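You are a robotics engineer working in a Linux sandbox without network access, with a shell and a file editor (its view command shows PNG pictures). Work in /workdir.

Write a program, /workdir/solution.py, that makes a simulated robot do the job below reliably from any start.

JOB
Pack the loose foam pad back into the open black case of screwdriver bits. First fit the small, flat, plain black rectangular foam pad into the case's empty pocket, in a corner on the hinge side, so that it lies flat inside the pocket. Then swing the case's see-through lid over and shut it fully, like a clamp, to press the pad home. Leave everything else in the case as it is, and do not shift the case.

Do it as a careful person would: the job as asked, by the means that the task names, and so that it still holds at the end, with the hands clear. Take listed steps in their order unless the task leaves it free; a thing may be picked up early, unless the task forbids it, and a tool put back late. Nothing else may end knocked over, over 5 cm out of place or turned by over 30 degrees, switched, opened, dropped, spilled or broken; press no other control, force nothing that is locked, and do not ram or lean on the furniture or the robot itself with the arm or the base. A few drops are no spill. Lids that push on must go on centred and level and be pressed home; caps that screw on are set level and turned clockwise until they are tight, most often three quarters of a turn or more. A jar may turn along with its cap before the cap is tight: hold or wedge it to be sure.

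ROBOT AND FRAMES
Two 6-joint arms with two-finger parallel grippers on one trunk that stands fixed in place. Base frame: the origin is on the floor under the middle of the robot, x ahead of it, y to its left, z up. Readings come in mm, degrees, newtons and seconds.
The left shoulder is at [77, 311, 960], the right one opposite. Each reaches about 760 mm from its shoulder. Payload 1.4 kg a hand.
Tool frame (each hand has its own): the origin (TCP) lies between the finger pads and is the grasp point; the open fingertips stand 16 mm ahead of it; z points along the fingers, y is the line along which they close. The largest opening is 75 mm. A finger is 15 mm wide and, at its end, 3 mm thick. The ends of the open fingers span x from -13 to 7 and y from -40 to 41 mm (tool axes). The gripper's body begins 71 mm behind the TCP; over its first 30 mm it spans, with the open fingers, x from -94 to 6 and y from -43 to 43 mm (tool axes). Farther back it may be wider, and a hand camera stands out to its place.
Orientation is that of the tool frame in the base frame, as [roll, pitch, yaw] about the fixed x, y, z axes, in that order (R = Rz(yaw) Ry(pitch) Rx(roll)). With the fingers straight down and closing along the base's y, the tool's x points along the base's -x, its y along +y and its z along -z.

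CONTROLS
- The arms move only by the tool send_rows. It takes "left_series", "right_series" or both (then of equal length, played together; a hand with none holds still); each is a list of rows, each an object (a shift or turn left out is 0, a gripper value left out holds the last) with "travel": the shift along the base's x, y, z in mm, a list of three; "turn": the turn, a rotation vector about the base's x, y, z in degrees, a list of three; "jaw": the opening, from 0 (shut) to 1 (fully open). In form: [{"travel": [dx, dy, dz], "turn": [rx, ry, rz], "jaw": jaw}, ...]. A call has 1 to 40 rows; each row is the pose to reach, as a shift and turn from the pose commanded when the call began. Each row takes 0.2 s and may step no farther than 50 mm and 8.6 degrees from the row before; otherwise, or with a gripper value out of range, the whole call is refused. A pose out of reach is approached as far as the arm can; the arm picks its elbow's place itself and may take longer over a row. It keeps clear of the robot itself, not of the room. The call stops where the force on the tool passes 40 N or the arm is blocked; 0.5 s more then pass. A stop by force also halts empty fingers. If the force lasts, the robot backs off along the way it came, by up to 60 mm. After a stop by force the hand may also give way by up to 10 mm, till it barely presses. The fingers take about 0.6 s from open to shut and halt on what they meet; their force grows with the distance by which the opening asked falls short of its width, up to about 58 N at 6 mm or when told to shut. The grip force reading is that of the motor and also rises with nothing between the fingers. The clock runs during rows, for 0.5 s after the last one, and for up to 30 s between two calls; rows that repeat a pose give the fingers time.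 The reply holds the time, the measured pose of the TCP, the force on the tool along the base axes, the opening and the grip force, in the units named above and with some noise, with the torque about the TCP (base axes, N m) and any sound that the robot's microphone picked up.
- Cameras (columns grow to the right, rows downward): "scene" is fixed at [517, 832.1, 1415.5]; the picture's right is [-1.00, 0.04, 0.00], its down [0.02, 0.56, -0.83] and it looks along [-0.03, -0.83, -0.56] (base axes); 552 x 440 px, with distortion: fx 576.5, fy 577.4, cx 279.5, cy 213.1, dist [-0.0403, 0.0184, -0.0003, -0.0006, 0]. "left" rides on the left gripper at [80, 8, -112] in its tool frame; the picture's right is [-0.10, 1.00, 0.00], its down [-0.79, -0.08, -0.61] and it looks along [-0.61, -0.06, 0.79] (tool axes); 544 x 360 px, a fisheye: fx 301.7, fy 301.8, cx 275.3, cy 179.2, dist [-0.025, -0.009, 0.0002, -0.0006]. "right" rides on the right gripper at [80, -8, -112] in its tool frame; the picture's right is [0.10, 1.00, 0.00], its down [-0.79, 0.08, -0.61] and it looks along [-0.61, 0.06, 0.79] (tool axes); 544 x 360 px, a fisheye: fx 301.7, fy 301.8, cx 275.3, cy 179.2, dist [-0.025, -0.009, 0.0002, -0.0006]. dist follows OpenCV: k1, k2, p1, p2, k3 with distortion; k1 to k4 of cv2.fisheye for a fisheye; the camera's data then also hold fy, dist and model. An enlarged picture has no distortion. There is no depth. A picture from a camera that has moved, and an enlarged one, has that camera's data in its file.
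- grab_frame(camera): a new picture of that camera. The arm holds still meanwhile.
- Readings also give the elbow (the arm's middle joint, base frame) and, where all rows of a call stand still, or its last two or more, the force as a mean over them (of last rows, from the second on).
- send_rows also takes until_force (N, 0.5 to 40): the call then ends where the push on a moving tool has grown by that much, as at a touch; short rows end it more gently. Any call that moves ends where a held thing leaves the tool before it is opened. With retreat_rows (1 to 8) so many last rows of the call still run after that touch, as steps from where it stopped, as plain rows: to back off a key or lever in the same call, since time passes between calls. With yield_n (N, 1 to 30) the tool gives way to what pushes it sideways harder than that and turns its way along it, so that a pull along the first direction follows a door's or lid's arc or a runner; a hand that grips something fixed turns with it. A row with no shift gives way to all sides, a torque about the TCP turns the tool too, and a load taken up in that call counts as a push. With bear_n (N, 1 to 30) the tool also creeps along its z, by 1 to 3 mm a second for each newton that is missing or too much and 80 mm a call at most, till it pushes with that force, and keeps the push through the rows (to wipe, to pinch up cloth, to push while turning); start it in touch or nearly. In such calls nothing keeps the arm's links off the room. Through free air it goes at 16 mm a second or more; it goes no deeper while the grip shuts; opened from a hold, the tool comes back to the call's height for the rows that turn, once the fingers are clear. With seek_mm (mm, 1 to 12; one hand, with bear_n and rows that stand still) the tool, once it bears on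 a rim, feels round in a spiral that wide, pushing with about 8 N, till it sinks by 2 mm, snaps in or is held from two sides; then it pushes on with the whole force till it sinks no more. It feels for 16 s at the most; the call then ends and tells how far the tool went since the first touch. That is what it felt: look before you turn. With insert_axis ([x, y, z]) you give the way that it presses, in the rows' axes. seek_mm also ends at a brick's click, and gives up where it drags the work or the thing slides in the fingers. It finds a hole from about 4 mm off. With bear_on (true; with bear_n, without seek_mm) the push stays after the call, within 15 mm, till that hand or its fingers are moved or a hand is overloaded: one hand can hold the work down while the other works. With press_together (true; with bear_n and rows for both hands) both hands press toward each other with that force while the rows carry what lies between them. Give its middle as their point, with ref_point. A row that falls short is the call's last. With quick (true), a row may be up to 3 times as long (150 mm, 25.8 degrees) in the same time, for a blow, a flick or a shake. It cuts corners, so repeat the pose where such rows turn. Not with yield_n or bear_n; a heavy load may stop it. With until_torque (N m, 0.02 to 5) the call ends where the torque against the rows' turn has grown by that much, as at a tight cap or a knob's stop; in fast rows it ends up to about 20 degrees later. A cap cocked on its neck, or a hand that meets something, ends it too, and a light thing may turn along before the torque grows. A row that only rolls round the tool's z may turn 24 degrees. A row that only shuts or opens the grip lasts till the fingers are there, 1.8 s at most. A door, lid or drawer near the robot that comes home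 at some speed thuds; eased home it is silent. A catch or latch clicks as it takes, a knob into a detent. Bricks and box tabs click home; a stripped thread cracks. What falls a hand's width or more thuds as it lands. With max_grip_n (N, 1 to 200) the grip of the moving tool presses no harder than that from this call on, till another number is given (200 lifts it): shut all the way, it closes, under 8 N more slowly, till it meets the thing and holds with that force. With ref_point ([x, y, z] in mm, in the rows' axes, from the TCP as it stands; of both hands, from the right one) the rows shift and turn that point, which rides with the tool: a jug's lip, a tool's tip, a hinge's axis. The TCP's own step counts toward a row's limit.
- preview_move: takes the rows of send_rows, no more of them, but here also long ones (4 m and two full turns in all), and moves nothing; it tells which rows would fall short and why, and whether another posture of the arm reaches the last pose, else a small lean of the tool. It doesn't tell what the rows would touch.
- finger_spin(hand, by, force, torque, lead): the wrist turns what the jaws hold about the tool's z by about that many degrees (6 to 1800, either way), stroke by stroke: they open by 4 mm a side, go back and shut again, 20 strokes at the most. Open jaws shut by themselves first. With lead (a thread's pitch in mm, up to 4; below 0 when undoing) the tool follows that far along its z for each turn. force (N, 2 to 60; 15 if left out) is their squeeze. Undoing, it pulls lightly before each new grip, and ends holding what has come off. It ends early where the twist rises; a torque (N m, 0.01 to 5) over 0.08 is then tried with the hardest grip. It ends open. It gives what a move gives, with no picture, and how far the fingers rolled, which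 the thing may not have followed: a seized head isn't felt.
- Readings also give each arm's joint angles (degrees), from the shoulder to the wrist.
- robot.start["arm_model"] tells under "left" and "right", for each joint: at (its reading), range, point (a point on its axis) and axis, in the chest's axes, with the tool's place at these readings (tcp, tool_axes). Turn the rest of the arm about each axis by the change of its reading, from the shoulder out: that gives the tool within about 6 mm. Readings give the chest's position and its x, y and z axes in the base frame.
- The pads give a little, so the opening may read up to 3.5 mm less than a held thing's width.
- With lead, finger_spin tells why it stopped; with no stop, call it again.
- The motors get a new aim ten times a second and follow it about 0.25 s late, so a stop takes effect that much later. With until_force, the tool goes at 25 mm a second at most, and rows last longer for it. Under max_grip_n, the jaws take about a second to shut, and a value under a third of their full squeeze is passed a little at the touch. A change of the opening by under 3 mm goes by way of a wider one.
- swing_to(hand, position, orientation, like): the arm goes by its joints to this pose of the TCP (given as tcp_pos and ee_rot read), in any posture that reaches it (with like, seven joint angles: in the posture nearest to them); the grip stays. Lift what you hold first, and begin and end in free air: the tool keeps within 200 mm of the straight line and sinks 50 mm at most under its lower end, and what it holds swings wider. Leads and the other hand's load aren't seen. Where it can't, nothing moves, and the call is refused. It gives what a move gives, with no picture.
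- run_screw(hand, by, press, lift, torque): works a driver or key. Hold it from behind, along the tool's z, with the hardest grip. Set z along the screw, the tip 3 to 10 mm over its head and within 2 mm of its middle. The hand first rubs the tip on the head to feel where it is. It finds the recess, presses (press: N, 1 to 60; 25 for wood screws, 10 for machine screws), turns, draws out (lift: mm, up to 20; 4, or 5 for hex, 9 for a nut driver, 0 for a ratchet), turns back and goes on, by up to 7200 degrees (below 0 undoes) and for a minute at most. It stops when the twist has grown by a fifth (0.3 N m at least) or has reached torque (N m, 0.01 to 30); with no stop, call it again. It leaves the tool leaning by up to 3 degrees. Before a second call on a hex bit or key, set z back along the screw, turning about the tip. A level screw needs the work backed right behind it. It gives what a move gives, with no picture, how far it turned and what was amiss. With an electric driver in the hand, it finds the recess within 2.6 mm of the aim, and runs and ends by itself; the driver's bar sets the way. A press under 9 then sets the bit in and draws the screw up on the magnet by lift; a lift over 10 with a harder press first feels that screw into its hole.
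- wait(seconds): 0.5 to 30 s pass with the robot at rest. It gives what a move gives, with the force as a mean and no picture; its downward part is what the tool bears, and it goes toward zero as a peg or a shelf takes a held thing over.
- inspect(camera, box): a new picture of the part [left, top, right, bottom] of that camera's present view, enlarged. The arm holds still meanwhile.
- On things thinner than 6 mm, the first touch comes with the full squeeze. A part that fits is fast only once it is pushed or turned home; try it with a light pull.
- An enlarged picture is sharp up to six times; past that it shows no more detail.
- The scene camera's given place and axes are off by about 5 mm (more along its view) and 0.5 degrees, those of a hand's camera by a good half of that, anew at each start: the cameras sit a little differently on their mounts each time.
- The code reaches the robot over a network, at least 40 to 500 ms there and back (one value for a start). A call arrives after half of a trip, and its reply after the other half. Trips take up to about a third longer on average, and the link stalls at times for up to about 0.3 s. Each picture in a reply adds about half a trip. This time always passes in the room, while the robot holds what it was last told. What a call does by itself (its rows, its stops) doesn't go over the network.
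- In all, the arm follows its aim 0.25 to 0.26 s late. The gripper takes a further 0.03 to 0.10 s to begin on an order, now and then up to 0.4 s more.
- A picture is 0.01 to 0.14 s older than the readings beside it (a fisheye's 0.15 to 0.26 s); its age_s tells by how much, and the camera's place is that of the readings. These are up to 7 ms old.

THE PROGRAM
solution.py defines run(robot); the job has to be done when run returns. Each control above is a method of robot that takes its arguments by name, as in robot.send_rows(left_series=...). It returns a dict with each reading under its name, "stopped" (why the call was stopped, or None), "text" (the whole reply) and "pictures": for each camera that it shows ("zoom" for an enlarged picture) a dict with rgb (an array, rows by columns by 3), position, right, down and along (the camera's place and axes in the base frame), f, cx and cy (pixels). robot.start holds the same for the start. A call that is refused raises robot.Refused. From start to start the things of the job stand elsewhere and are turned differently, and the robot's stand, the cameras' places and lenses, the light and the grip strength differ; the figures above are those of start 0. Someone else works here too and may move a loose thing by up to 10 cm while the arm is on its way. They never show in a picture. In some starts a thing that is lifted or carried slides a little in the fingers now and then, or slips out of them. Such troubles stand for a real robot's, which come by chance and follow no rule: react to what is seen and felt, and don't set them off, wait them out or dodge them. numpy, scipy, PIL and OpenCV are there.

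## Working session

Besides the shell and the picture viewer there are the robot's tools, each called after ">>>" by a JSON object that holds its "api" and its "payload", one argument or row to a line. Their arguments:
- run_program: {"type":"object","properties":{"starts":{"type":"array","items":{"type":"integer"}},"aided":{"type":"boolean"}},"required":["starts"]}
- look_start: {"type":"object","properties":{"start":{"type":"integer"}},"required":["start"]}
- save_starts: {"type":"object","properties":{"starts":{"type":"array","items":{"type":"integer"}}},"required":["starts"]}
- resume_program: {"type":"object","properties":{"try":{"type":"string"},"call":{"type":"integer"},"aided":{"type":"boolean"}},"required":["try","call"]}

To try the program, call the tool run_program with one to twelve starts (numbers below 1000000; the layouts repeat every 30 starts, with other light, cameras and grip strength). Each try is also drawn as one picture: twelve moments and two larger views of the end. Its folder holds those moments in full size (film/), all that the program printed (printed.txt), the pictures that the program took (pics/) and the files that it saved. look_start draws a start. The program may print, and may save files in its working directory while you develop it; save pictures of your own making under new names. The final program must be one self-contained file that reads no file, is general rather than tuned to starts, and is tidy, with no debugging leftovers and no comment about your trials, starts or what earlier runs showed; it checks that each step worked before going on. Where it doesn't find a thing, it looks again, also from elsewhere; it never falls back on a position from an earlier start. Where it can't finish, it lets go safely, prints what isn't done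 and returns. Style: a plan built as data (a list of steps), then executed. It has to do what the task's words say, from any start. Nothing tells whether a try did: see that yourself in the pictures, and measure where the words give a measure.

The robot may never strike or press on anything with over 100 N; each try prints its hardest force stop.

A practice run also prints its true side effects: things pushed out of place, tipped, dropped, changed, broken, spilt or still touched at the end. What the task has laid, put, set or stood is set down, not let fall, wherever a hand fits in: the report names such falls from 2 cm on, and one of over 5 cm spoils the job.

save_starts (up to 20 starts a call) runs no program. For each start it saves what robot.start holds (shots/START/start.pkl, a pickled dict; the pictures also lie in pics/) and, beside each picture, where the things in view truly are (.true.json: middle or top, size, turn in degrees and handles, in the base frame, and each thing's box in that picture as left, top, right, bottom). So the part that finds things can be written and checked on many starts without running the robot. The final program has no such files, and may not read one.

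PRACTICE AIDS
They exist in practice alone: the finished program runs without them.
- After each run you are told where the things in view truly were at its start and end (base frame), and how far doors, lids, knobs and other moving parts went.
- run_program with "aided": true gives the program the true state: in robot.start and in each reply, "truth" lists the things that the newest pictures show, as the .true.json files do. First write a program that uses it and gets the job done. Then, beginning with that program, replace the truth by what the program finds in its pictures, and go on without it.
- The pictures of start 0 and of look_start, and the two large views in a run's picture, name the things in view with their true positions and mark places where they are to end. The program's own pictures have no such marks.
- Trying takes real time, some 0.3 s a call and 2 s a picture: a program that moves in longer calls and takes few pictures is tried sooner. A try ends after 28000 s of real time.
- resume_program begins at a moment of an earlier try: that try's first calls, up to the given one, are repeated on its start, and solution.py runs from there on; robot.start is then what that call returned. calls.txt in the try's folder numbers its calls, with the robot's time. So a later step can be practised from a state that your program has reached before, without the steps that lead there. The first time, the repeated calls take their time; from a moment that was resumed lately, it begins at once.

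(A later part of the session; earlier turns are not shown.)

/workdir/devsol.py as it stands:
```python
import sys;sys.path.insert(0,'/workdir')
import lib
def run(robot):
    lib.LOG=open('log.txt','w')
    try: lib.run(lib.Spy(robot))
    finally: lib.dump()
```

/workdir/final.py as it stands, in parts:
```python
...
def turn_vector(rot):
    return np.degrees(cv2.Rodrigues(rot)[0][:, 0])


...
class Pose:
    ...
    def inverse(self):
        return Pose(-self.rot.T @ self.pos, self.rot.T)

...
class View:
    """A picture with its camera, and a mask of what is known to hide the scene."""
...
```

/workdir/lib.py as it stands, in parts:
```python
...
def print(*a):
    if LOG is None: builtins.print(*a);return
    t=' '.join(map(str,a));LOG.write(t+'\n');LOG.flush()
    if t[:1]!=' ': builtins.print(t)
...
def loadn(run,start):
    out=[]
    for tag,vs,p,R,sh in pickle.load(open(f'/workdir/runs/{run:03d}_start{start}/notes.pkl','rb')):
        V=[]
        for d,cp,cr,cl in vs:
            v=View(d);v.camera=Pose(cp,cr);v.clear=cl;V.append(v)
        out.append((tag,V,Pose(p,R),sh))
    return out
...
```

View /workdir/pics/a.png

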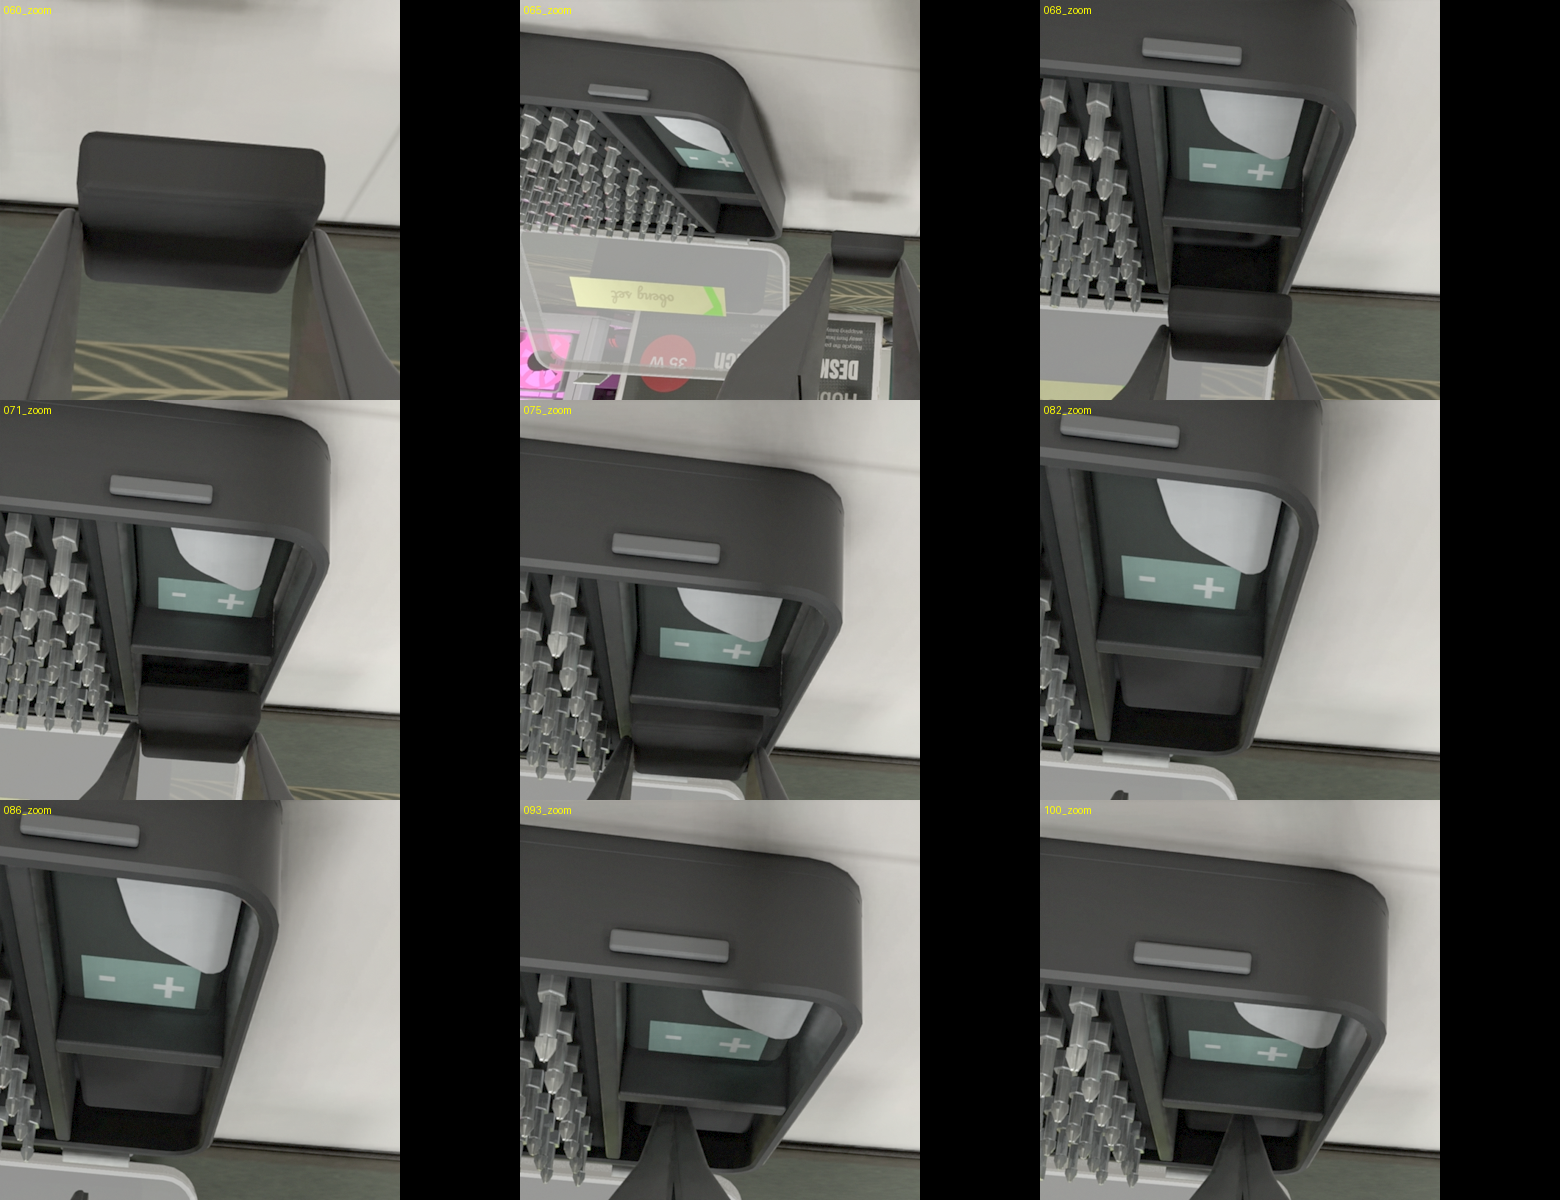

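```bash
cd /workdir; cp devsol.py solution.py; cat src/c_view.py src/d_models.py
```

```text
# ---------------------------------------------------------------- pictures

class View:
    """A picture with its camera, and a mask of what is known to hide the scene."""

    def __init__(self, picture):
        self.data = picture
        self.rgb = np.asarray(picture["rgb"], np.float32)
        self.gray = cv2.GaussianBlur(self.rgb.mean(2), (0, 0), 0.6)
        self.camera = Pose(picture["position"],
                           np.column_stack([picture[k] for k in ("right", "down", "along")]))
        self.focal = picture["f"]
        self.clear = np.zeros(self.gray.shape, np.uint8)
        self.clear[2:-2, 2:-2] = 1

    def pixels(self, points):
        x, y, z = np.moveaxis((points - self.camera.pos) @ self.camera.rot, -1, 0)
        k = self.data.get("dist")
        if self.data.get("model") == "fisheye":
            r = np.hypot(x, y) + 1e-9
            a = np.minimum(np.arctan2(r, z), 1.4)
            scale = a * (1 + k[0] * a**2 + k[1] * a**4 + k[2] * a**6 + k[3] * a**8) / r
        else:
            scale = 1 / np.maximum(z, 1e-3)
            if k is not None:
                r2 = np.minimum((x * x + y * y) * scale**2, 1.0)
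                scale = scale * (1 + k[0] * r2 + k[1] * r2**2)
        return np.stack([self.data["cx"] + self.focal * scale * x,
                         self.data["cy"] + self.data.get("fy", self.focal) * scale * y], -1)

    def sample(self, points, image=None):
        uv = self.pixels(points)
        return map_coordinates(self.gray if image is None else image, [uv[..., 1], uv[..., 0]],
                               order=1, mode="nearest")

    def sees(self, points):
        uv = self.pixels(points)
        return map_coordinates(self.clear, [uv[..., 1], uv[..., 0]], order=0) > 0

    def hide(self, corners, margin):
        """Marks the picture of the convex body with these corners as hidden."""
        between = (corners[:, None] + corners[None]).reshape(-1, 3) / 2
        hull = cv2.convexHull(np.clip(self.pixels(between), -3000, 3000).astype(np.int32))
        depth = np.linalg.norm(corners - self.camera.pos, axis=1).mean()
        cv2.fillConvexPoly(self.clear, hull, 0)
        cv2.polylines(self.clear, [hull], True, 0, max(1, int(2 * margin * self.focal / depth)))


def edge_rows(points, tangents, bright, contrast, sigma):
    """Edge samples: place, direction, the brighter side, least contrast, uncertainty."""
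    count = len(points)
    return np.column_stack([points, np.broadcast_to(tangents, (count, 3)),
                            np.broadcast_to(bright, (count, 3)),
                            np.full(count, contrast), np.full(count, sigma)])


def line_edge(start, end, bright, contrast, sigma, spacing=1.5):
    start, end = np.array(start, float), np.array(end, float)
    count = max(2, int(np.linalg.norm(end - start) / spacing))
    steps = (np.arange(count)[:, None] + 0.5) / count
    return edge_rows(start + steps * (end - start), unit(end - start), bright, contrast, sigma)


def silhouette(corners, rounding, eye, contrast, sigma, spacing):
    """Outline of a dark convex body, the hull of its corners grown by the rounding."""
    middle = corners.mean(0)
    ahead = unit(middle - eye)
    side = unit(np.cross(ahead, [0.31, 0.52, 0.09]))
    rays = corners - eye
    flat = rays @ np.column_stack([side, np.cross(ahead, side)]) / (rays @ ahead)[:, None]
    starts = corners[cv2.convexHull(flat.astype(np.float32), returnPoints=False)[:, 0]]
    spans = np.roll(starts, -1, 0) - starts
    lengths = np.linalg.norm(spans, axis=1)
    outward = unit(np.cross(spans, starts - eye))
    outward *= np.sign(((starts - middle) * outward).sum(1))[:, None]
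    counts = np.maximum(1, np.round(lengths / spacing)).astype(int)
    which = np.repeat(np.arange(len(starts)), counts)
    steps = np.concatenate([(np.arange(n) + 0.5) / n for n in counts])[:, None]
    points = starts[which] + steps * spans[which] + rounding * outward[which]
    return edge_rows(points, unit(spans)[which], outward[which], contrast, sigma)


def find_edges(view, rows, pose, reach):
    """Searches the picture across each edge sample.

    Gives the samples' places, search directions, offsets found (NaN where there is no
    edge) and uncertainties, for the samples that are in view.
    """
    points, tangents = pose(rows[:, :3]), rows[:, 3:6] @ pose.rot.T
    rays = points - view.camera.pos
    across = unit(np.cross(tangents, rays))
    across *= np.sign((across * (rows[:, 6:9] @ pose.rot.T)).sum(1) + 1e-9)[:, None]
    pixel = np.linalg.norm(rays, axis=1) / view.focal
    seen = view.sees(points) & view.sees(points + 3 * pixel[:, None] * across)
    points, tangents, across, pixel, rows = (a[seen] for a in (points, tangents, across, pixel, rows))
    if not len(points):
        return points, across, pixel, pixel
    step = max(0.6 * np.median(pixel), reach / 24)
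    offsets = step * np.arange(-int(reach / step) - 4, int(reach / step) + 5)
    line = points[:, None] + offsets[None, :, None] * across[:, None]
    profile = sum(view.sample(line + (k * 1.5 * pixel[:, None] * tangents)[:, None])
                  for k in (-1, 0, 1)) / 3
    rise = profile[:, 4:] - profile[:, :-4]
    offsets = offsets[2:-2]
    peaks = (rise[:, 1:-1] >= rise[:, :-2]) & (rise[:, 1:-1] >= rise[:, 2:])
    near = np.exp(-0.5 * (offsets[1:-1] / (reach + step)) ** 2)
    best = np.argmax(peaks * rise[:, 1:-1] * near, axis=1) + 1
    index = np.arange(len(points))
    before, top, after = (rise[index, best + k] for k in (-1, 0, 1))
    found = offsets[best] + step * 0.5 * (before - after) / np.minimum(before - 2 * top + after, -1e-6)
    level = profile[index, best + 2] + 8
    good = peaks[index, best - 1] & (top / level > rows[:, 9])
    return points, across, np.where(good, found, np.nan), np.hypot(rows[:, 10], 0.3 * pixel)


def edge_offset(view, rows, pose, reach):
    """How far a straight edge lies from its samples, or NaN if the view shows no such edge."""
    found = find_edges(view, rows, pose, reach)[2]
    sound = found[~np.isnan(found)]
    agreeing = np.abs(sound - np.median(sound)) < 0.6 if len(sound) else sound
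    return np.median(sound) if agreeing.sum() > 0.6 * len(rows) else np.nan


def fit_pose(views, outline, start, spread, reaches, pivot=(0, 0, 0)):
    """Fits a body's edges to the views, searching less far in each round.

    The spread tells how far the pose may lie from the start, in mm and degrees along the
    base's axes. Gives the pose and the share of the edges in view that agree with it.
    """
    to_pivot = Pose(pivot)
    anchor = pose = start @ to_pivot
    prior = np.diag(1 / np.asarray(spread, float) ** 2)
    share = 0.0
    for reach in reaches:
        body = pose @ to_pivot.inverse()
        parts = [find_edges(v, outline(body.inverse()(v.camera.pos)), body, reach) for v in views]
        points, across, found, sigma = (np.concatenate(a) for a in zip(*parts))
        good = ~np.isnan(found)
        if good.sum() < 8:
            return body, 0.0
        jac = np.hstack([across, np.radians(np.cross(points - pose.pos, across))])[good]
        found, sigma = found[good], sigma[good]
        pull, change = prior @ pose.offset_to(anchor), np.zeros(6)
        for tolerance in reach * np.array([1, 0.6, 0.4, 0.25, 0.2, 0.2]):
            scale = np.hypot(sigma, tolerance)
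            weight = 1 / (4 * scale**2 * (1 + ((found - jac @ change) / scale) ** 2) ** 2)
            change = np.linalg.solve(jac.T * weight @ jac + prior, jac.T @ (weight * found) + pull)
        pose = pose.moved(change)
        share = np.sum(np.abs(found - jac @ change) < 2 * sigma + 0.15) / len(good)
    return pose @ to_pivot.inverse(), float(share)


# ---------------------------------------------------------------- shapes

def rounded_rectangle(xs, ys, radius, inset):
    """Points on the corner arcs of a rounded rectangle, drawn in by the inset."""
    angles = np.radians(np.arange(4)[:, None] * 90 + np.linspace(0, 90, 6))
    normals = np.stack([np.cos(angles), np.sin(angles)], -1)
    centres = np.array([[xs[1] - radius, ys[1] - radius], [xs[0] + radius, ys[1] - radius],
                        [xs[0] + radius, ys[0] + radius], [xs[1] - radius, ys[0] + radius]])
    return (centres[:, None] + (radius - inset) * normals).reshape(-1, 2)


def at_height(points, z):
    return np.column_stack([points, np.full(len(points), z)])


def case_corners():
    ring = rounded_rectangle(CASE_X, CASE_Y, CASE_CORNER, BEVEL)
    return np.vstack([at_height(ring, BEVEL), at_height(ring, RIM_Z - BEVEL)])


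def case_outline(eye):
    """The case against the table; on the hinge side the lid makes the edge less sure."""
    rows = silhouette(case_corners(), BEVEL, eye, 0.3, 0.15, 2.0)
    by_hinge = rows[:, 0] > CASE_X[1] - 2
    rows[by_hinge, 10] = 0.4
    return rows[~(by_hinge & (rows[:, 1] < LONG_DIVIDER_Y[1]))]


def case_details(eye):
    """The outline, the magnetiser's label and the lit tops of the dividers."""
    inner_x, inner_y = (CASE_X[0] + WALL, CASE_X[1] - WALL), CASE_Y[1] - WALL
    rows = [case_outline(eye)]
    for side, sign in ((0, 1), (1, -1)):
        x, y = CROSS_DIVIDER_X[side], LONG_DIVIDER_Y[side]
        rows.append(line_edge([x, LONG_DIVIDER_Y[1] + 2, DIVIDER_Z], [x, inner_y - 2, DIVIDER_Z],
                              [sign, 0, 0], 0.05, 0.2))
        rows.append(line_edge([inner_x[0] + 2, y, DIVIDER_Z], [inner_x[1] - 2, y, DIVIDER_Z],
                              [0, sign, 0], 0.05, 0.3, 3.0))
        x, y = LABEL_X[side], LABEL_Y[side]
        rows.append(line_edge([x, LABEL_Y[0] + 1, LABEL_Z], [x, LABEL_Y[1] - 1, LABEL_Z],
                              [sign, 0, 0], 0.2, 0.2))
        rows.append(line_edge([LABEL_X[0] + 1, y, LABEL_Z], [LABEL_X[1] - 1, y, LABEL_Z],
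                              [0, sign, 0], 0.2, 0.15, 1.0))
    return np.vstack(rows)


def case_front(eye):
    """The part of the outline that a shut lid leaves in view from the front."""
    rows = case_outline(eye)
    return rows[(rows[:, 0] < CASE_X[0] + CASE_CORNER + 2) & (rows[:, 2] < RIM_Z - 3)]


def lid_pose(angle):
    """The lid's frame in the case's: on the hinge, and like the case's when the lid is shut."""
    return Pose(HINGE, turn(y=angle))


def lid_corners(angle):
    return lid_pose(angle)(grid([-LID_LENGTH, 0], np.subtract(CASE_Y, HINGE[1]), [0, LID_DEPTH]))


def pad_corners(inset=0.0):
    return grid([-1, 1], [-1, 1], [-1, 1]) * (PAD_HALF - inset)


def pad_outline(eye):
    return silhouette(pad_corners(PAD_ROUNDING), PAD_ROUNDING, eye, 0.15, 0.1, 1.0)


def finger_corners(gap, side, part):
    """Corners of a finger's tip (part 0) or root (part 1) in the tool's frame."""
    return np.array([[x, side * (gap / 2 + y), z]
                     for z, xs, ys in FINGER_SECTIONS[part:part + 2] for x in xs for y in ys])


def finger_outline(gap, eye):
    rows = np.vstack([silhouette(finger_corners(gap, side, 0), 0.0, eye, 0.2, 0.15, 0.6)
                      for side in (-1, 1)])
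    return rows[rows[:, 2] > -5]
```

>>> {"api": "run_program", "payload": {
  "starts": [86],
  "aided": true
}}

```text
start 86: the program ran to its end; ended at 134 s after 117 calls; force stops 0; side effects: none; picture: runs/048_start86/film.png
truly, at the start (base frame, mm): foam pad middle [500.0, 116.0, 724.0], turned 173.0 degrees; bit case pocket top [492.0, -90.0, 723.0], turned -90.0 degrees; bit case lid middle [557.0, -150.0, 778.0], turned to 123.8 degrees (shut 0.0, open 180.0); bit case middle [471.0, -160.0, 731.0], turned -90.0 degrees; small opening pick middle [440.0, -89.0, 733.0], turned -90.0 degrees; bit magnetiser middle [447.0, -90.0, 727.0], turned -90.0 degrees; blue brush middle [320.0, 513.0, 723.0], turned -82.0 degrees; plastic spudger middle [360.0, 510.0, 722.0], turned -94.0 degrees; power adapter middle [575.0, -150.0, 749.0], turned 0.0 degrees; alcohol pad middle [440.0, 500.0, 734.0], turned -90.0 degrees; microfibre cloth middle [374.0, 698.0, 721.0]
truly, at the end (base frame, mm): foam pad middle [492.0, -90.0, 727.0], turned 89.0 degrees; bit case pocket top [493.0, -91.0, 723.0], turned -90.0 degrees; bit case lid middle [469.0, -151.0, 753.0], turned to -0.0 degrees (shut 0.0, open 180.0); blue brush middle [320.0, 513.0, 723.0], turned -82.0 degrees; plastic spudger middle [360.0, 510.0, 722.0], turned -94.0 degrees; alcohol pad middle [440.0, 500.0, 734.0], turned -90.0 degrees; flat bit middle [433.0, -221.0, 737.0], turned -90.0 degrees; flat bit middle [433.0, -213.0, 737.0], turned -90.0 degrees; flat bit middle [445.0, -221.0, 737.0], turned -90.0 degrees; square bit middle [433.0, -205.0, 737.0], turned -90.0 degrees; flat bit middle [445.0, -213.0, 737.0], turned -90.0 degrees; flat bit middle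 [457.0, -221.0, 737.0], turned -90.0 degrees; square bit middle [433.0, -197.0, 737.0], turned -90.0 degrees; square bit middle [445.0, -205.0, 737.0], turned -90.0 degrees; flat bit middle [457.0, -213.0, 737.0], turned -90.0 degrees; flat bit middle [470.0, -221.0, 737.0], turned -90.0 degrees
truly, parts that move: bit case lid turns from 0 (shut) to 180 (open) degrees: 123.8 at the start, -0 to 123.8 on the way, -0 at the end; near controller left stick turns from -22 (shut) to 22 (open) degrees: -0 at the start, -0 to -0 on the way, -0 at the end
```

```bash
cd /workdir; cp final.py solution.py; ls runs/048_start86; grep -nE "==|track case|seat|true|sunk" runs/048_start86/log.txt | cut -c1-200 | tail -50; cat dev.py; cat devsol.py; cat lib.py
```

```text
calls.txt
film
film.png
log.txt
n000_0.jpg
n001_0.jpg
n002_0.jpg
n003_0.jpg
n004_0.jpg
n005_0.jpg
n006_0.jpg
n007_0.jpg
n008_0.jpg
n009_0.jpg
n010_0.jpg
n011_0.jpg
n012_0.jpg
n013_0.jpg
n014_0.jpg
n015_0.jpg
n016_0.jpg
n017_0.jpg
n018_0.jpg
n018_1.jpg
n019_0.jpg
n019_1.jpg
n020_0.jpg
n020_1.jpg
n021_0.jpg
n021_1.jpg
n022_0.jpg
n022_1.jpg
n023_0.jpg
n023_1.jpg
n024_0.jpg
n024_1.jpg
n025_0.jpg
n026_0.jpg
n027_0.jpg
n028_0.jpg
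n029_0.jpg
notes.pkl
pics
printed.txt
solution.py
1:    == check the hand cameras check_cameras
4:    == find the case find_case
7:    == find the pad find_pad
9:    == find room to grip the pad check_room
10:    == reach for the pad reach_for_pad
17:    == grip the pad grip_pad
45:    == bring the pad to the case bring_pad
51:    == lower the pad into the pocket lower_pad
53:  track case pos [492.24 -86.72 721.32] rot [-0.06  0.48] hd 0.0 share 0.86
54:  >> rel [-5.24 63.46 33.18] [-0.03 -0.11 -0.01] true (array([-5. , 63. , 31.5]), 89.0, 1)
56:  track case pos [493.2  -86.99 721.38] rot [-0.31 -0.22] hd -0.0 share 0.90
57:  >> rel [-0.68  1.22 34.56] [0.21 0.22 0.3 ] true (array([ 0. ,  1. , 32.5]), 89.0, 1)
62:  track case pos [492.91 -86.9  721.26] rot [ 0.08 -0.02] hd -0.0 share 0.88
63:  >> rel [ 1.85  2.47 27.75] [0.2  0.13 0.21] true (array([ 2. ,  2. , 26.5]), 89.0, 0)
65:  track case pos [492.15 -86.15 721.5 ] rot [ 0.1  -0.25] hd 0.3 share 0.91
66:  >> rel [ 0.12  0.75 20.53] [-0.35  0.89 -0.04] true (array([ 0. ,  0. , 19.5]), 89.0, 1)
67:    overhang 2.6 sunk [ 0.47  0.6  -0.77]
68:    == let go of the pad release_pad
70:    == feel that the pad lies flat feel_pad
71:  track case pos [492.66 -87.92 721.03] rot [-0.37  1.52] hd -0.2 share 0.88
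72:  >> true pad (array([ 0. , -1. ,  2.5]), 89.0, 0)
74:  track case pos [493.03 -87.21 720.9 ] rot [ 0.19 -1.22] hd 0.1 share 0.82
75:  >> true pad (array([0. , 0. , 2.5]), 89.0, 0)
76:    seat tips at [-7.35 -5.72 12.84]
77:  track case pos [491.57 -86.2  720.96] rot [0.11 0.11] hd 0.3 share 0.86
78:  >> true pad (array([0. , 0. , 2.5]), 89.0, 0)
79:    seat tips at [-4.25  1.04 12.97]
80:    == look at the case afresh find_case
84:    == swing the lid over swing_lid
97:    == shut the lid fully shut_lid
98:    == take the hands away withdraw
import numpy as np, pickle
from scipy.spatial.transform import Rotation as Rot
def R_of(rpy): return Rot.from_euler('xyz',rpy,degrees=True).as_matrix()
VERB=[0]
DOWN=np.diag([-1.,1,-1])
def Rz(a): return Rot.from_euler('z',a,degrees=True).as_matrix()
def Ry(a): return Rot.from_euler('y',a,degrees=True).as_matrix()
def Rx(a): return Rot.from_euler('x',a,degrees=True).as_matrix()
class Arm:
    def __init__(s,robot,h):
        s.r=robot;s.h=h;s.last=robot.start
        s.p=np.array(s.last[h+'_tcp_pos']);s.R=R_of(s.last[h+'_ee_rot'])
    def pos(s): return np.array(s.last[s.h+'_tcp_pos'])
    def rot(s): return R_of(s.last[s.h+'_ee_rot'])
    def go(s,p=None,R=None,jaw=None,step=35,astep=7,hold=0,**kw):
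        p=s.p if p is None else np.array(p,float);R=s.R if R is None else R
        d=p-s.p;w=Rot.from_matrix(R@s.R.T).as_rotvec(degrees=True)
        n=int(max(1,np.ceil(np.linalg.norm(d)/step),np.ceil(np.linalg.norm(w)/astep)))
        rows=[dict(travel=list(map(float,d*(i+1)/n)),turn=list(map(float,w*(i+1)/n))) for i in range(n)]
        rows+=[dict(rows[-1]) for _ in range(hold)]
        if jaw is not None:
            for r in rows:r['jaw']=jaw
        s.last=s.r.send_rows(**{s.h+'_series':rows},**kw)
        s.p=p;s.R=R
        e=Rot.from_matrix(s.rot()@R.T).as_rotvec(degrees=True)
        if VERB[0]: print(s.h,'go',np.round(p,1),'err',np.round(s.pos()-p,1),np.round(e,1),'F',s.last[s.h+'_contact_force'],'gap',s.last[s.h+'_finger_gap'],s.last[s.h+'_finger_force'],'stop',s.last['stopped'],list(s.last['pictures']))
        return s.last
def truth(rep,name):
    for t in rep['truth']:
        if t['name']==name: return t
from kin import Kin
import cv2
def rpy(R): return [float(v) for v in Rot.from_matrix(R).as_euler('xyz',degrees=True)]
def cam_in_tool(start,h):
    c=start['pictures'][h];R=R_of(start[h+'_ee_rot']);p=np.array(start[h+'_tcp_pos'])
    return R.T@(c['position']-p), R.T@np.array([c['right'],c['down'],c['along']]).T
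def project(c,P):
    P=np.atleast_2d(P);A=np.array([c['right'],c['down'],c['along']]);X=(P-c['position'])@A.T
    K=np.array([[c['f'],0,c['cx']],[0,c.get('fy',c['f']),c['cy']],[0,0,1.]])
    if c.get('model')=='fisheye': return cv2.fisheye.projectPoints(X[None],np.zeros(3),np.zeros(3),K,np.array(c['dist']))[0][0]
    return cv2.projectPoints(X,np.zeros(3),np.zeros(3),K,np.array(c.get('dist',np.zeros(5))))[0][:,0]
def gripper_pts():
    P=[[x,y,16] for x in(-13,7) for y in(-41,0,41)]+[[x,y,z] for x in(-94,-45,6) for y in(-50,0,50) for z in(-71,-101)]+[[80+x,y,-112+z] for x in(-25,25) for y in(-30,30) for z in(-25,25)]
    P+=[[-50,y,-30] for y in(-45,0,45)]
    return np.array(P,float)
def view_pose(start,h,target,az,el,dist,zmin=765,pivot_x=None):
    """tool pose with the camera at az/el from the target"""
    K=Kin(start,h);tc,Rc=cam_in_tool(start,h);best=None
    u=np.array([np.cos(np.radians(el))*np.cos(np.radians(az)),np.cos(np.radians(el))*np.sin(np.radians(az)),np.sin(np.radians(el))])
    C=target+u*dist
    for up in (15,5):
      for roll in range(0,360,15):
        a=-u;r=np.cross(a,[0.01,0,1]);r/=np.linalg.norm(r);A=np.array([r,np.cross(a,r),a]).T@Rz(roll)@Rx(-up)
        R=A@Rc.T;p=C-R@tc
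        G=p+gripper_pts()@R.T
        if G[:,2].min()<zmin or R[2,2]>-0.3: continue
        if pivot_x and np.any((G[:,2]<845)&(G[:,0]>pivot_x-15+(G[:,2]-742)*.66)): continue
        q,e=K.ik(p,R)
        m=np.minimum(q-K.lim[:,0],K.lim[:,1]-q).min()
        if e<.5 and m>4:
            sc=min(m,20)-R[2,2]*20
            if best is None or sc>best[0]: best=(sc,p,R,q)
    return best
def zoom(robot,h,P,half):
    g=robot.grab_frame(camera=h)['pictures'][h]
    u,v=project(g,P)[0];H,W=g['rgb'].shape[:2]
    u=np.clip(u,half,W-half);v=np.clip(v,half,H-half)
    r=robot.inspect(camera=h,box=[int(u-half),int(v-half),int(u+half),int(v+half)])
    return g,r['pictures']['zoom']
import sys;sys.path.insert(0,'/workdir')
import lib
def run(robot):
    lib.LOG=open('log.txt','w')
    try: lib.run(lib.Spy(robot))
    finally: lib.dump()
import glob,pickle,json,os,sys
exec(''.join(open(f).read() for f in sorted(glob.glob('/workdir/src/*.py'))))
from mont import *
np.set_printoptions(precision=2,suppress=True,linewidth=200)
def draw(view,items,g=.6,reach=1.):
    a=br(view.rgb,g);a[view.clear==0]=a[view.clear==0]*np.array([1,.85,.85])
    for outline,pose in items:
        P,A,F,S=find_edges(view,outline(pose.inverse()(view.camera.pos)),pose,reach)
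        for u,f,s in zip(view.pixels(P),F,S):
            cv2.circle(a,tuple(int(x) for x in u*16),16,(0,0,255) if np.isnan(f) else (0,255,0) if abs(f)<2*s+.15 else (0,200,255),-1,cv2.LINE_AA,4)
    return a
def tool_of(r,h): return Pose(r[h+'_tcp_pos'],turn(*r[h+'_ee_rot']))
NOTES=[]
import builtins
LOG=None
def print(*a):
    if LOG is None: builtins.print(*a);return
    t=' '.join(map(str,a));LOG.write(t+'\n');LOG.flush()
    if t[:1]!=' ': builtins.print(t)
def note(tag,views,outline,pose,share):
    print(' ',tag,'pos',pose.pos,'rot',turn_vector(turn(z=-pose.heading)@pose.rot)[:2],'hd %.1f share %.2f'%(pose.heading,share))
    NOTES.append((tag,[(v.data,v.camera.pos,v.camera.rot,v.clear.copy()) for v in views],pose.pos,pose.rot,share))
    for k,v in enumerate(views):
        a=draw(v,[(outline,pose)]);cv2.putText(a,'%d %s %.2f'%(len(NOTES)-1,tag,share),(4,16),0,.55,(255,0,255),2)
        cv2.imwrite('n%03d_%d.jpg'%(len(NOTES)-1,k),a,[cv2.IMWRITE_JPEG_QUALITY,92])
def dump():
    pickle.dump(NOTES,open('notes.pkl','wb'))
def load(run):
    out=[]
    for tag,vs,p,R,sh in pickle.load(open(glob.glob(f'/workdir/runs/{run:03d}_*')[0]+'/notes.pkl','rb')):
        V=[]
        for d,cp,cr,cl in vs:
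            v=View(d);v.camera=Pose(cp,cr);v.clear=cl;V.append(v)
        out.append((tag,V,Pose(p,R),sh))
    return out
def truth(rep,name):
    for t in rep.get('truth',[]):
        if t['name']==name: return t
def trace(*a): print('   ',*a)

def POCKET(robot): return np.array(truth(robot.start,'bit case pocket')['top'])
def compare(job):
    if 'truth' not in job.robot.start: return
    r=job.robot.wait(seconds=.5) if False else job.robot.last
    tp=truth(r,'foam pad')
    if job.held is not None and job.gripping:
        rel=job.pad_in_case(job.arm.pose)
        print('  >> rel',rel.pos,turn_vector(rel.rot),'true',tp and (np.array(tp['centre'])-POCKET(job.robot)-[0,0,1.5],tp['yaw'],tp['tilt']))
    else: print('  >> true pad',tp and (np.array(tp['centre'])-POCKET(job.robot)-[0,0,1.5],tp['yaw'],tp['tilt']))
def peek(job,tag):
    if 'truth' not in job.robot.start: return
    s=HandSight(job.arm);r=job.robot.last
    note(tag,[s.wide],case_details,job.case,0)
    l=truth(job.robot.last,'bit case lid')
    print('  >> lid',tag,l and (l['now'],l['pivot']),'tip',(job.case.inverse()@job.arm.pose)(TIP_CORNER),job.arm.read('contact_force'),job.arm.reply['stopped'])
class Spy:
    def __init__(s,robot): s._r=robot;s.start=robot.start;s.Refused=robot.Refused;s.last=robot.start
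    def __getattr__(s,n):
        f=getattr(s._r,n)
        def g(**k):
            r=s.last=f(**k)
            odd=[x for x in r['text'].split('\n') if any(w in x.lower() for w in('sound','heard','click','thud','reach','left the','slip','pressed')) and len(x)<200]
            if r.get('stopped') or odd: print('  !!',n,r.get('stopped'),[x for x in odd if 'stopped' not in x],'t',r['t'],[(r[h+'_tcp_pos'],r[h+'_finger_gap']) for h in('left','right') if h+'_series' in k],truth(r,'foam pad'))
            return r
        return g
from PIL import Image
def pic(p):
    d=json.load(open(p+'.json'));d['rgb']=np.array(Image.open(p+'.png').convert('RGB'));return d
def loadn(run,start):
    out=[]
    for tag,vs,p,R,sh in pickle.load(open(f'/workdir/runs/{run:03d}_start{start}/notes.pkl','rb')):
        V=[]
        for d,cp,cr,cl in vs:
            v=View(d);v.camera=Pose(cp,cr);v.clear=cl;V.append(v)
        out.append((tag,V,Pose(p,R),sh))
    return out
def wide_of(run,start,v):
    """fisheye picture that goes with an enlarged view"""
    best=min(glob.glob(f'/workdir/runs/{run:03d}_start{start}/pics/*_[lr]*[0-9a-z]t.json'),key=lambda f:np.linalg.norm(np.array(json.load(open(f))['position'])-v.data['position']))
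    w=View(pic(best[:-5]));w.camera=v.camera@View(v.data).camera.inverse()@w.camera
    return w
FORCE_PRESS=[0]*99

FORCE_SECOND=False
```

```bash
cd /workdir; cat src/h_look.py src/e_find.py
```

```text
# ---------------------------------------------------------------- looking

class Sight:
    """A new picture of one camera, from which parts can be enlarged."""

    tilt = 0.7

    def __init__(self, robot, name):
        self.robot, self.name = robot, name
        self.correction, self.covers = Pose(), []
        self.picture = robot.grab_frame(camera=name)["pictures"][name]

    def view(self, picture):
        view = View(picture)
        view.camera = self.correction @ view.camera
        for corners in self.covers:
            view.hide(corners, 1.5)
        return view

    @property
    def wide(self):
        return self.view(self.picture)

    def anchor(self, seen, known):
        """Corrects the camera's place so that a thing seen at one pose comes to its known pose."""
        shift = known @ seen.inverse()
        self.correction, self.covers = shift @ self.correction, [shift(c) for c in self.covers]

    def enlarge(self, points, margin):
        """An enlarged view of the points and of the margin (mm) around them."""
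        wide = self.wide
        size = np.array(wide.gray.shape[::-1])
        pixels = np.clip(wide.pixels(points), 0, size)
        depth = np.linalg.norm(points - wide.camera.pos, axis=1).min()
        half = np.clip(np.ptp(pixels, axis=0).max() / 2 + margin * wide.focal / depth, 30, size[1] / 2)
        middle = np.clip((pixels.min(0) + pixels.max(0)) / 2, half, size - half)
        box = [int(v) for v in np.r_[middle - half, middle + half]]
        return self.view(self.robot.inspect(camera=self.name, box=box)["pictures"]["zoom"])


class HandSight(Sight):
    """A hand camera's picture, with the arm's corrections and the fingers masked out."""

    tilt = 4.0

    def __init__(self, arm):
        super().__init__(arm.robot, arm.side)
        stated = View(self.picture).camera
        tool = stated @ arm.stated_mount.inverse()
        self.tool = Pose(tool.pos, arm.skew @ tool.rot)
        self.correction = self.tool @ arm.mount @ stated.inverse()
        self.covers = [self.tool(finger_corners(arm.gap, side, part))
                       for side in (-1, 1) for part in (0, 1)] + [self.tool(grid(*PALM))]


def measure_mount(arm):
    """Finds where the camera really sits from where it shows the fingertips."""
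    sight = HandSight(arm)
    sight.covers = []
    tips = np.vstack([finger_corners(arm.gap, side, 0) for side in (-1, 1)])
    view = sight.enlarge(sight.tool(tips), 5)
    fingers, share = fit_pose([view], lambda eye: finger_outline(arm.gap, eye), sight.tool,
                              [3, 3, 3, 0.3, 0.3, 0.3], [5, 3, 2, 1, 0.6, 0.5])
    note("fingers", [view], lambda eye: finger_outline(arm.gap, eye), fingers, share)
    if share > arm.mount_share:
        arm.mount, arm.mount_share = fingers.inverse() @ sight.tool @ arm.mount, share


def around(pose, reach):
    return tuple((middle - reach, middle + reach) for middle in pose.pos[:2])


def case_fits(view, guesses, tilt, stages):
    """Fits the case from each guess; gives the different poses found and their shares, best first."""
    fits, different = [], []
    for pose in guesses:
        for outline, reaches in stages:
            pose, share = fit_pose([view], outline, pose, [12, 12, 10, tilt, tilt, 5], reaches, CASE_MIDDLE)
        fits.append((pose, share))
    for pose, share in sorted(fits, key=lambda fit: -fit[1]):
        if all(np.linalg.norm(pose.offset_to(other)) > 2 for other, _ in different):
            different.append((pose, share))
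    return different


def shows_label(view, case):
    """Whether the magnetiser's light label stands out of the dark case where it belongs."""
    label = case(grid(np.linspace(*LABEL_X, 6)[1:-1], np.linspace(*LABEL_Y, 6)[1:-1], [LABEL_Z]))
    dark = np.percentile(view.sample(case(grid(np.linspace(*CASE_X), np.linspace(-15, 15), [RIM_Z]))), 20)
    trace("label", view.sees(label).mean(), np.median(view.sample(label)) / dark)
    return view.sees(label).mean() > 0.5 and np.median(view.sample(label)) > 2 * dark


def match_case(sight, guess, reach):
    """The case, within this reach of the guess, or None. A poor fit is shaken and tried again."""
    steps = np.arange(-(reach // 13), reach // 13 + 1) * 13
    rough = [(case_outline, [14, 10, 7, 5, 3]), (case_details, [4, 3, 2, 1.5, 1])]
    fits = case_fits(sight.wide, [guess.shifted(s) for s in grid(steps, steps, [0])], sight.tilt, rough)
    view = sight.enlarge(fits[0][0](case_corners()), 12)
    view.hide(fits[0][0](lid_corners(LID_OPEN)), 1)
    widest = [6, 6, 6, 0.7 * sight.tilt, 0.7 * sight.tilt, 2]
    for batch in np.random.default_rng(0).uniform(-1, 1, (7, 3, 4, 6)) * widest:
        guesses = [pose.moved(shake) for (pose, _), shakes in zip(fits, batch)
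                   for shake in (np.zeros(6), *shakes)]
        fits = case_fits(view, guesses, sight.tilt, [(case_details, [5, 4, 3, 2, 1.5, 1])])
        if fits[0][1] > 0.8:
            break
    note("spot case", [view], case_details, *fits[0])
    return fits[0][0] if fits[0][1] > 0.6 else None


def spot_case(sight, area):
    """The open case, somewhere in this area, or None."""
    covers = [lid_corners(LID_OPEN), grid([20, 60], [-160, 40], [0, RIM_Z])]
    for place in dark_places(sight.wide, case_corners(), covers, np.arange(-30, 31, 6), area, 3)[:4]:
        case = match_case(sight, place, 13)
        if case is not None and shows_label(sight.wide, case):
            return case
    return None


def spot_pad(sight, area, case):
    """The pad lying on the table in this area, or None. What lies on the case does not count."""
    lying = Pose([0, 0, PAD_HALF[2]])
    for pose in dark_places(sight.wide, lying(pad_corners()), [], np.arange(0, 180, 12), area, 1.5)[:3]:
        pose = pose @ lying
        view = sight.enlarge(pose(pad_corners()), 10)
        fits = [fit_pose([view], pad_outline, guess, [12, 12, 10, sight.tilt, sight.tilt, 15],
                         [7, 5, 4, 3, 2, 1.5, 1, 0.6]) for guess in (pose, pose @ Pose(rot=turn(z=90)))]
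        pose, share = max(fits, key=lambda fit: fit[1])
        note("spot pad", [view], pad_outline, pose, share)
        beside = clearance(on_table(pose, PAD_HALF[2]), np.zeros((1, 3)), case) > 0
        if share > 0.7 and beside and view.sees(pose(pad_corners())).mean() > 0.7:
            return pose
    return None


def shows_leaning_pad(view, case):
    """Whether something dark covers the table just outside the pocket's wall."""
    near, beyond = (view.sample(case(grid(np.linspace(-25, 15), CASE_Y[1] + np.linspace(*span), [0])))
                    for span in ((8, 18), (35, 80)))
    trace("leaning", np.median(near) / np.percentile(beyond, 75))
    return np.median(near) < 0.27 * np.percentile(beyond, 75)


def on_table(pose, height):
    return Pose([*pose.pos[:2], TABLE_Z + height], turn(z=pose.heading))


# ---------------------------------------------------------------- finding things

def footprint(corners, eye, cell, size):
    """Which cells of the table a convex body covers, as seen from the eye."""
    shadow = corners[:, :2] + (corners[:, :2] - eye[:2]) * corners[:, 2:] / np.maximum(
        eye[2] - corners[:, 2:], 5)
    mask = np.zeros((2 * size + 1,) * 2, np.uint8)
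    return cv2.fillConvexPoly(mask, cv2.convexHull(np.int32(shadow[:, ::-1] / cell + size + 0.5)), 1)


def dark_places(view, corners, covers, headings, area, cell):
    """Poses on the table where a dark body stands out, the clearest first.

    What the covers (convex bodies that go with it) hide is left out of the comparison.
    """
    size = int(np.linalg.norm(corners, axis=1).max() / cell) + 20
    xs, ys = (np.arange(low - size * cell, high + size * cell, cell) for low, high in area)
    table = at_height(grid(xs, ys), TABLE_Z).reshape(len(xs), len(ys), 3)
    seen = view.sees(table).astype(np.float32)
    level = cv2.morphologyEx(np.log(view.sample(table) + 10), cv2.MORPH_OPEN, np.ones((3, 3))) * seen
    eye = view.camera.pos - table.mean((0, 1))
    scores = []
    for heading in headings:
        body, *hidden = (footprint(c @ turn(z=heading).T, eye, cell, size) for c in [corners] + covers)
        free = 1 - np.max([0 * body] + hidden, axis=0)
        ring = cv2.dilate(body, np.ones((9, 9))) - cv2.dilate(body, np.ones((3, 3)))
        stats = []
        for mask in (cv2.erode(body * free, np.ones((3, 3))), ring * free):
            kernel = np.float32(mask / max(mask.sum(), 1))
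            share, total, square = (cv2.filter2D(a, -1, kernel, borderType=cv2.BORDER_CONSTANT)
                                    for a in (seen, level, level * level))
            mean, square = total / np.maximum(share, 0.01), square / np.maximum(share, 0.01)
            stats.append((share, mean, np.sqrt(np.maximum(square - mean**2, 0))))
        (share_in, dark, mottle_in), (share_out, light, mottle_out) = stats
        contrast = light - dark - (mottle_in + mottle_out) / 2
        scores.append(contrast * (share_in > 0.6) * (share_out > 0.4))
    table, scores = table[size:-size, size:-size], np.array(scores)[:, size:-size, size:-size]
    best, which = scores.max(0), scores.argmax(0)
    peaks = np.argwhere((best >= cv2.dilate(best, np.ones((15, 15)))) & (best > 0.2))
    return [Pose(table[i, j], turn(z=headings[which[i, j]]))
            for i, j in sorted(peaks, key=lambda p: -best[p[0], p[1]])]
```

```bash
cd /workdir; sed -n 1,80p runs/048_start86/log.txt | cut -c1-170 | grep -vE "settle|lead off"; cat > t53.py <<'E'
from lib import *
import lib
d='runs/047_start86/pics/'
N=loadn(48,86)
# camera correction of the logged rerun, as a start
for i,(tag,V,p,sh) in enumerate(N):
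    if tag=='track case':
        c=V[0].camera@View(V[0].data).camera.inverse()
        print(i,tag,p.pos,sh,turn_vector(c.rot),V[0].camera.pos-View(V[0].data).camera.pos, View(V[0].data).camera.pos)
E
python t53.py
```

```text
    == check the hand cameras check_cameras
  fingers pos [ 355.54 -246.52  939.4 ] rot [-179.64    0.  ] hd -179.8 share 0.67
  fingers pos [284.03 425.59 995.22] rot [179.47  -0.  ] hd 180.0 share 0.95
    == find the case find_case
  spot case pos [490.93 -99.47 715.49] rot [-1.1  -0.22] hd 0.0 share 0.85
    label 1.0 14.314686
    == find the pad find_pad
  spot pad pos [500.15 115.54 726.21] rot [-0.23  1.48] hd 82.9 share 1.00
    == find room to grip the pad check_room
    == reach for the pad reach_for_pad
    grip right 38 True
    travel left 0.0 0.0 2
    travel right 0.0 0.0 16
  fingers pos [493.97  73.95 796.04] rot [170.14   0.06] hd -97.4 share 0.73
  spot pad pos [498.1  120.71 727.93] rot [-0.06 -1.52] hd 82.0 share 1.00
    == grip the pad grip_pad
  fingers pos [496.4  111.63 760.94] rot [170.18   0.07] hd -97.9 share 0.65
  track pad pos [497.31 119.46 728.71] rot [0.11 0.01] hd 81.9 share 1.00
  track pad pos [496.79 119.65 728.14] rot [ 0.03 -0.15] hd 81.9 share 1.00
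  track pad pos [497.63 120.19 729.12] rot [-0.44 -0.55] hd 80.9 share 0.97
    grip along 1.3 height 3.4 cant 0.8 gap 30.1 force 14.3
  track pad pos [497.31 119.29 728.92] rot [-0.06 -0.01] hd 81.9 share 1.00
  track pad pos [497.62 119.04 728.77] rot [ 0.04 -0.03] hd 81.8 share 1.00
  track pad pos [498.48 118.85 728.94] rot [0.16 0.29] hd 81.3 share 1.00
    grip along -1.1 height 7.7 cant 0.3 gap 30.0 force 14.3
  track pad pos [497.96 118.8  728.63] rot [0.04 0.01] hd 81.4 share 1.00
  track pad pos [498.64 118.06 728.52] rot [-0.05  0.06] hd 81.3 share 1.00
  track pad pos [496.95 119.7  729.46] rot [ 0.3  -0.79] hd 83.0 share 0.97
    grip along 1.3 height 3.2 cant 1.1 gap 29.9 force 11.8
    == bring the pad to the case bring_pad
    travel right 0.0 0.0 15
  track pad pos [440.48 -29.98 763.73] rot [0.33 2.18] hd -0.4 share 1.00
    grip along 1.5 height 2.6 cant 2.1 gap 29.9 force 12.0
  spot case pos [490.7  -86.14 723.61] rot [-0.72 -0.89] hd -1.7 share 0.83
    case [491.48 -83.68 722.01] skew [-0.89  1.04  1.72]
    == lower the pad into the pocket lower_pad
    slide -0.07
  track case pos [492.24 -86.72 721.32] rot [-0.06  0.48] hd 0.0 share 0.86
  >> rel [-5.24 63.46 33.18] [-0.03 -0.11 -0.01] true (array([-5. , 63. , 31.5]), 89.0, 1)
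    slide -0.10
  track case pos [493.2  -86.99 721.38] rot [-0.31 -0.22] hd -0.0 share 0.90
  >> rel [-0.68  1.22 34.56] [0.21 0.22 0.3 ] true (array([ 0. ,  1. , 32.5]), 89.0, 1)
    slide -0.07
  track case pos [492.91 -86.9  721.26] rot [ 0.08 -0.02] hd -0.0 share 0.88
  >> rel [ 1.85  2.47 27.75] [0.2  0.13 0.21] true (array([ 2. ,  2. , 26.5]), 89.0, 0)
    miss 1.11
  track case pos [492.15 -86.15 721.5 ] rot [ 0.1  -0.25] hd 0.3 share 0.91
  >> rel [ 0.12  0.75 20.53] [-0.35  0.89 -0.04] true (array([ 0. ,  0. , 19.5]), 89.0, 1)
    overhang 2.6 sunk [ 0.47  0.6  -0.77]
    == let go of the pad release_pad
    == feel that the pad lies flat feel_pad
  track case pos [492.66 -87.92 721.03] rot [-0.37  1.52] hd -0.2 share 0.88
  >> true pad (array([ 0. , -1. ,  2.5]), 89.0, 0)
  track case pos [493.03 -87.21 720.9 ] rot [ 0.19 -1.22] hd 0.1 share 0.82
  >> true pad (array([0. , 0. , 2.5]), 89.0, 0)
    seat tips at [-7.35 -5.72 12.84]
  track case pos [491.57 -86.2  720.96] rot [0.11 0.11] hd 0.3 share 0.86
  >> true pad (array([0. , 0. , 2.5]), 89.0, 0)
    seat tips at [-4.25  1.04 12.97]
    == look at the case afresh find_case
18 track case [492.24 -86.72 721.32] 0.8563432835820896 [-0.92  0.88  1.78] [-5.27 -1.8   2.4 ] [344.6 -25.7 806.8]
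19 track case [493.2  -86.99 721.38] 0.8989010989010989 [-0.86  0.39  1.82] [-5.56 -1.94  1.24] [350.  -88.4 808.1]
20 track case [492.91 -86.9  721.26] 0.8838709677419355 [-0.55  0.61  1.89] [-5.42 -2.29  1.73] [352.3 -87.3 801.1]
21 track case [492.15 -86.15 721.5 ] 0.9052369077306733 [-0.63  0.63  1.94] [-5.39 -2.34  1.84] [350.1 -88.  795.8]
22 track case [492.66 -87.92 721.03] 0.8823529411764706 [-0.73  0.88  1.67] [-5.19 -1.66  2.55] [351.9 -90.5 819.3]
23 track case [493.03 -87.21 720.9 ] 0.8157389635316699 [-0.38 -0.64  1.89] [-6.18 -2.38 -0.94] [349.3 -97.3 790.7]
24 track case [491.57 -86.2  720.96] 0.8621359223300971 [-0.56  0.58  1.87] [-5.35 -2.18  1.9 ] [350.5 -89.2 788.8]
```

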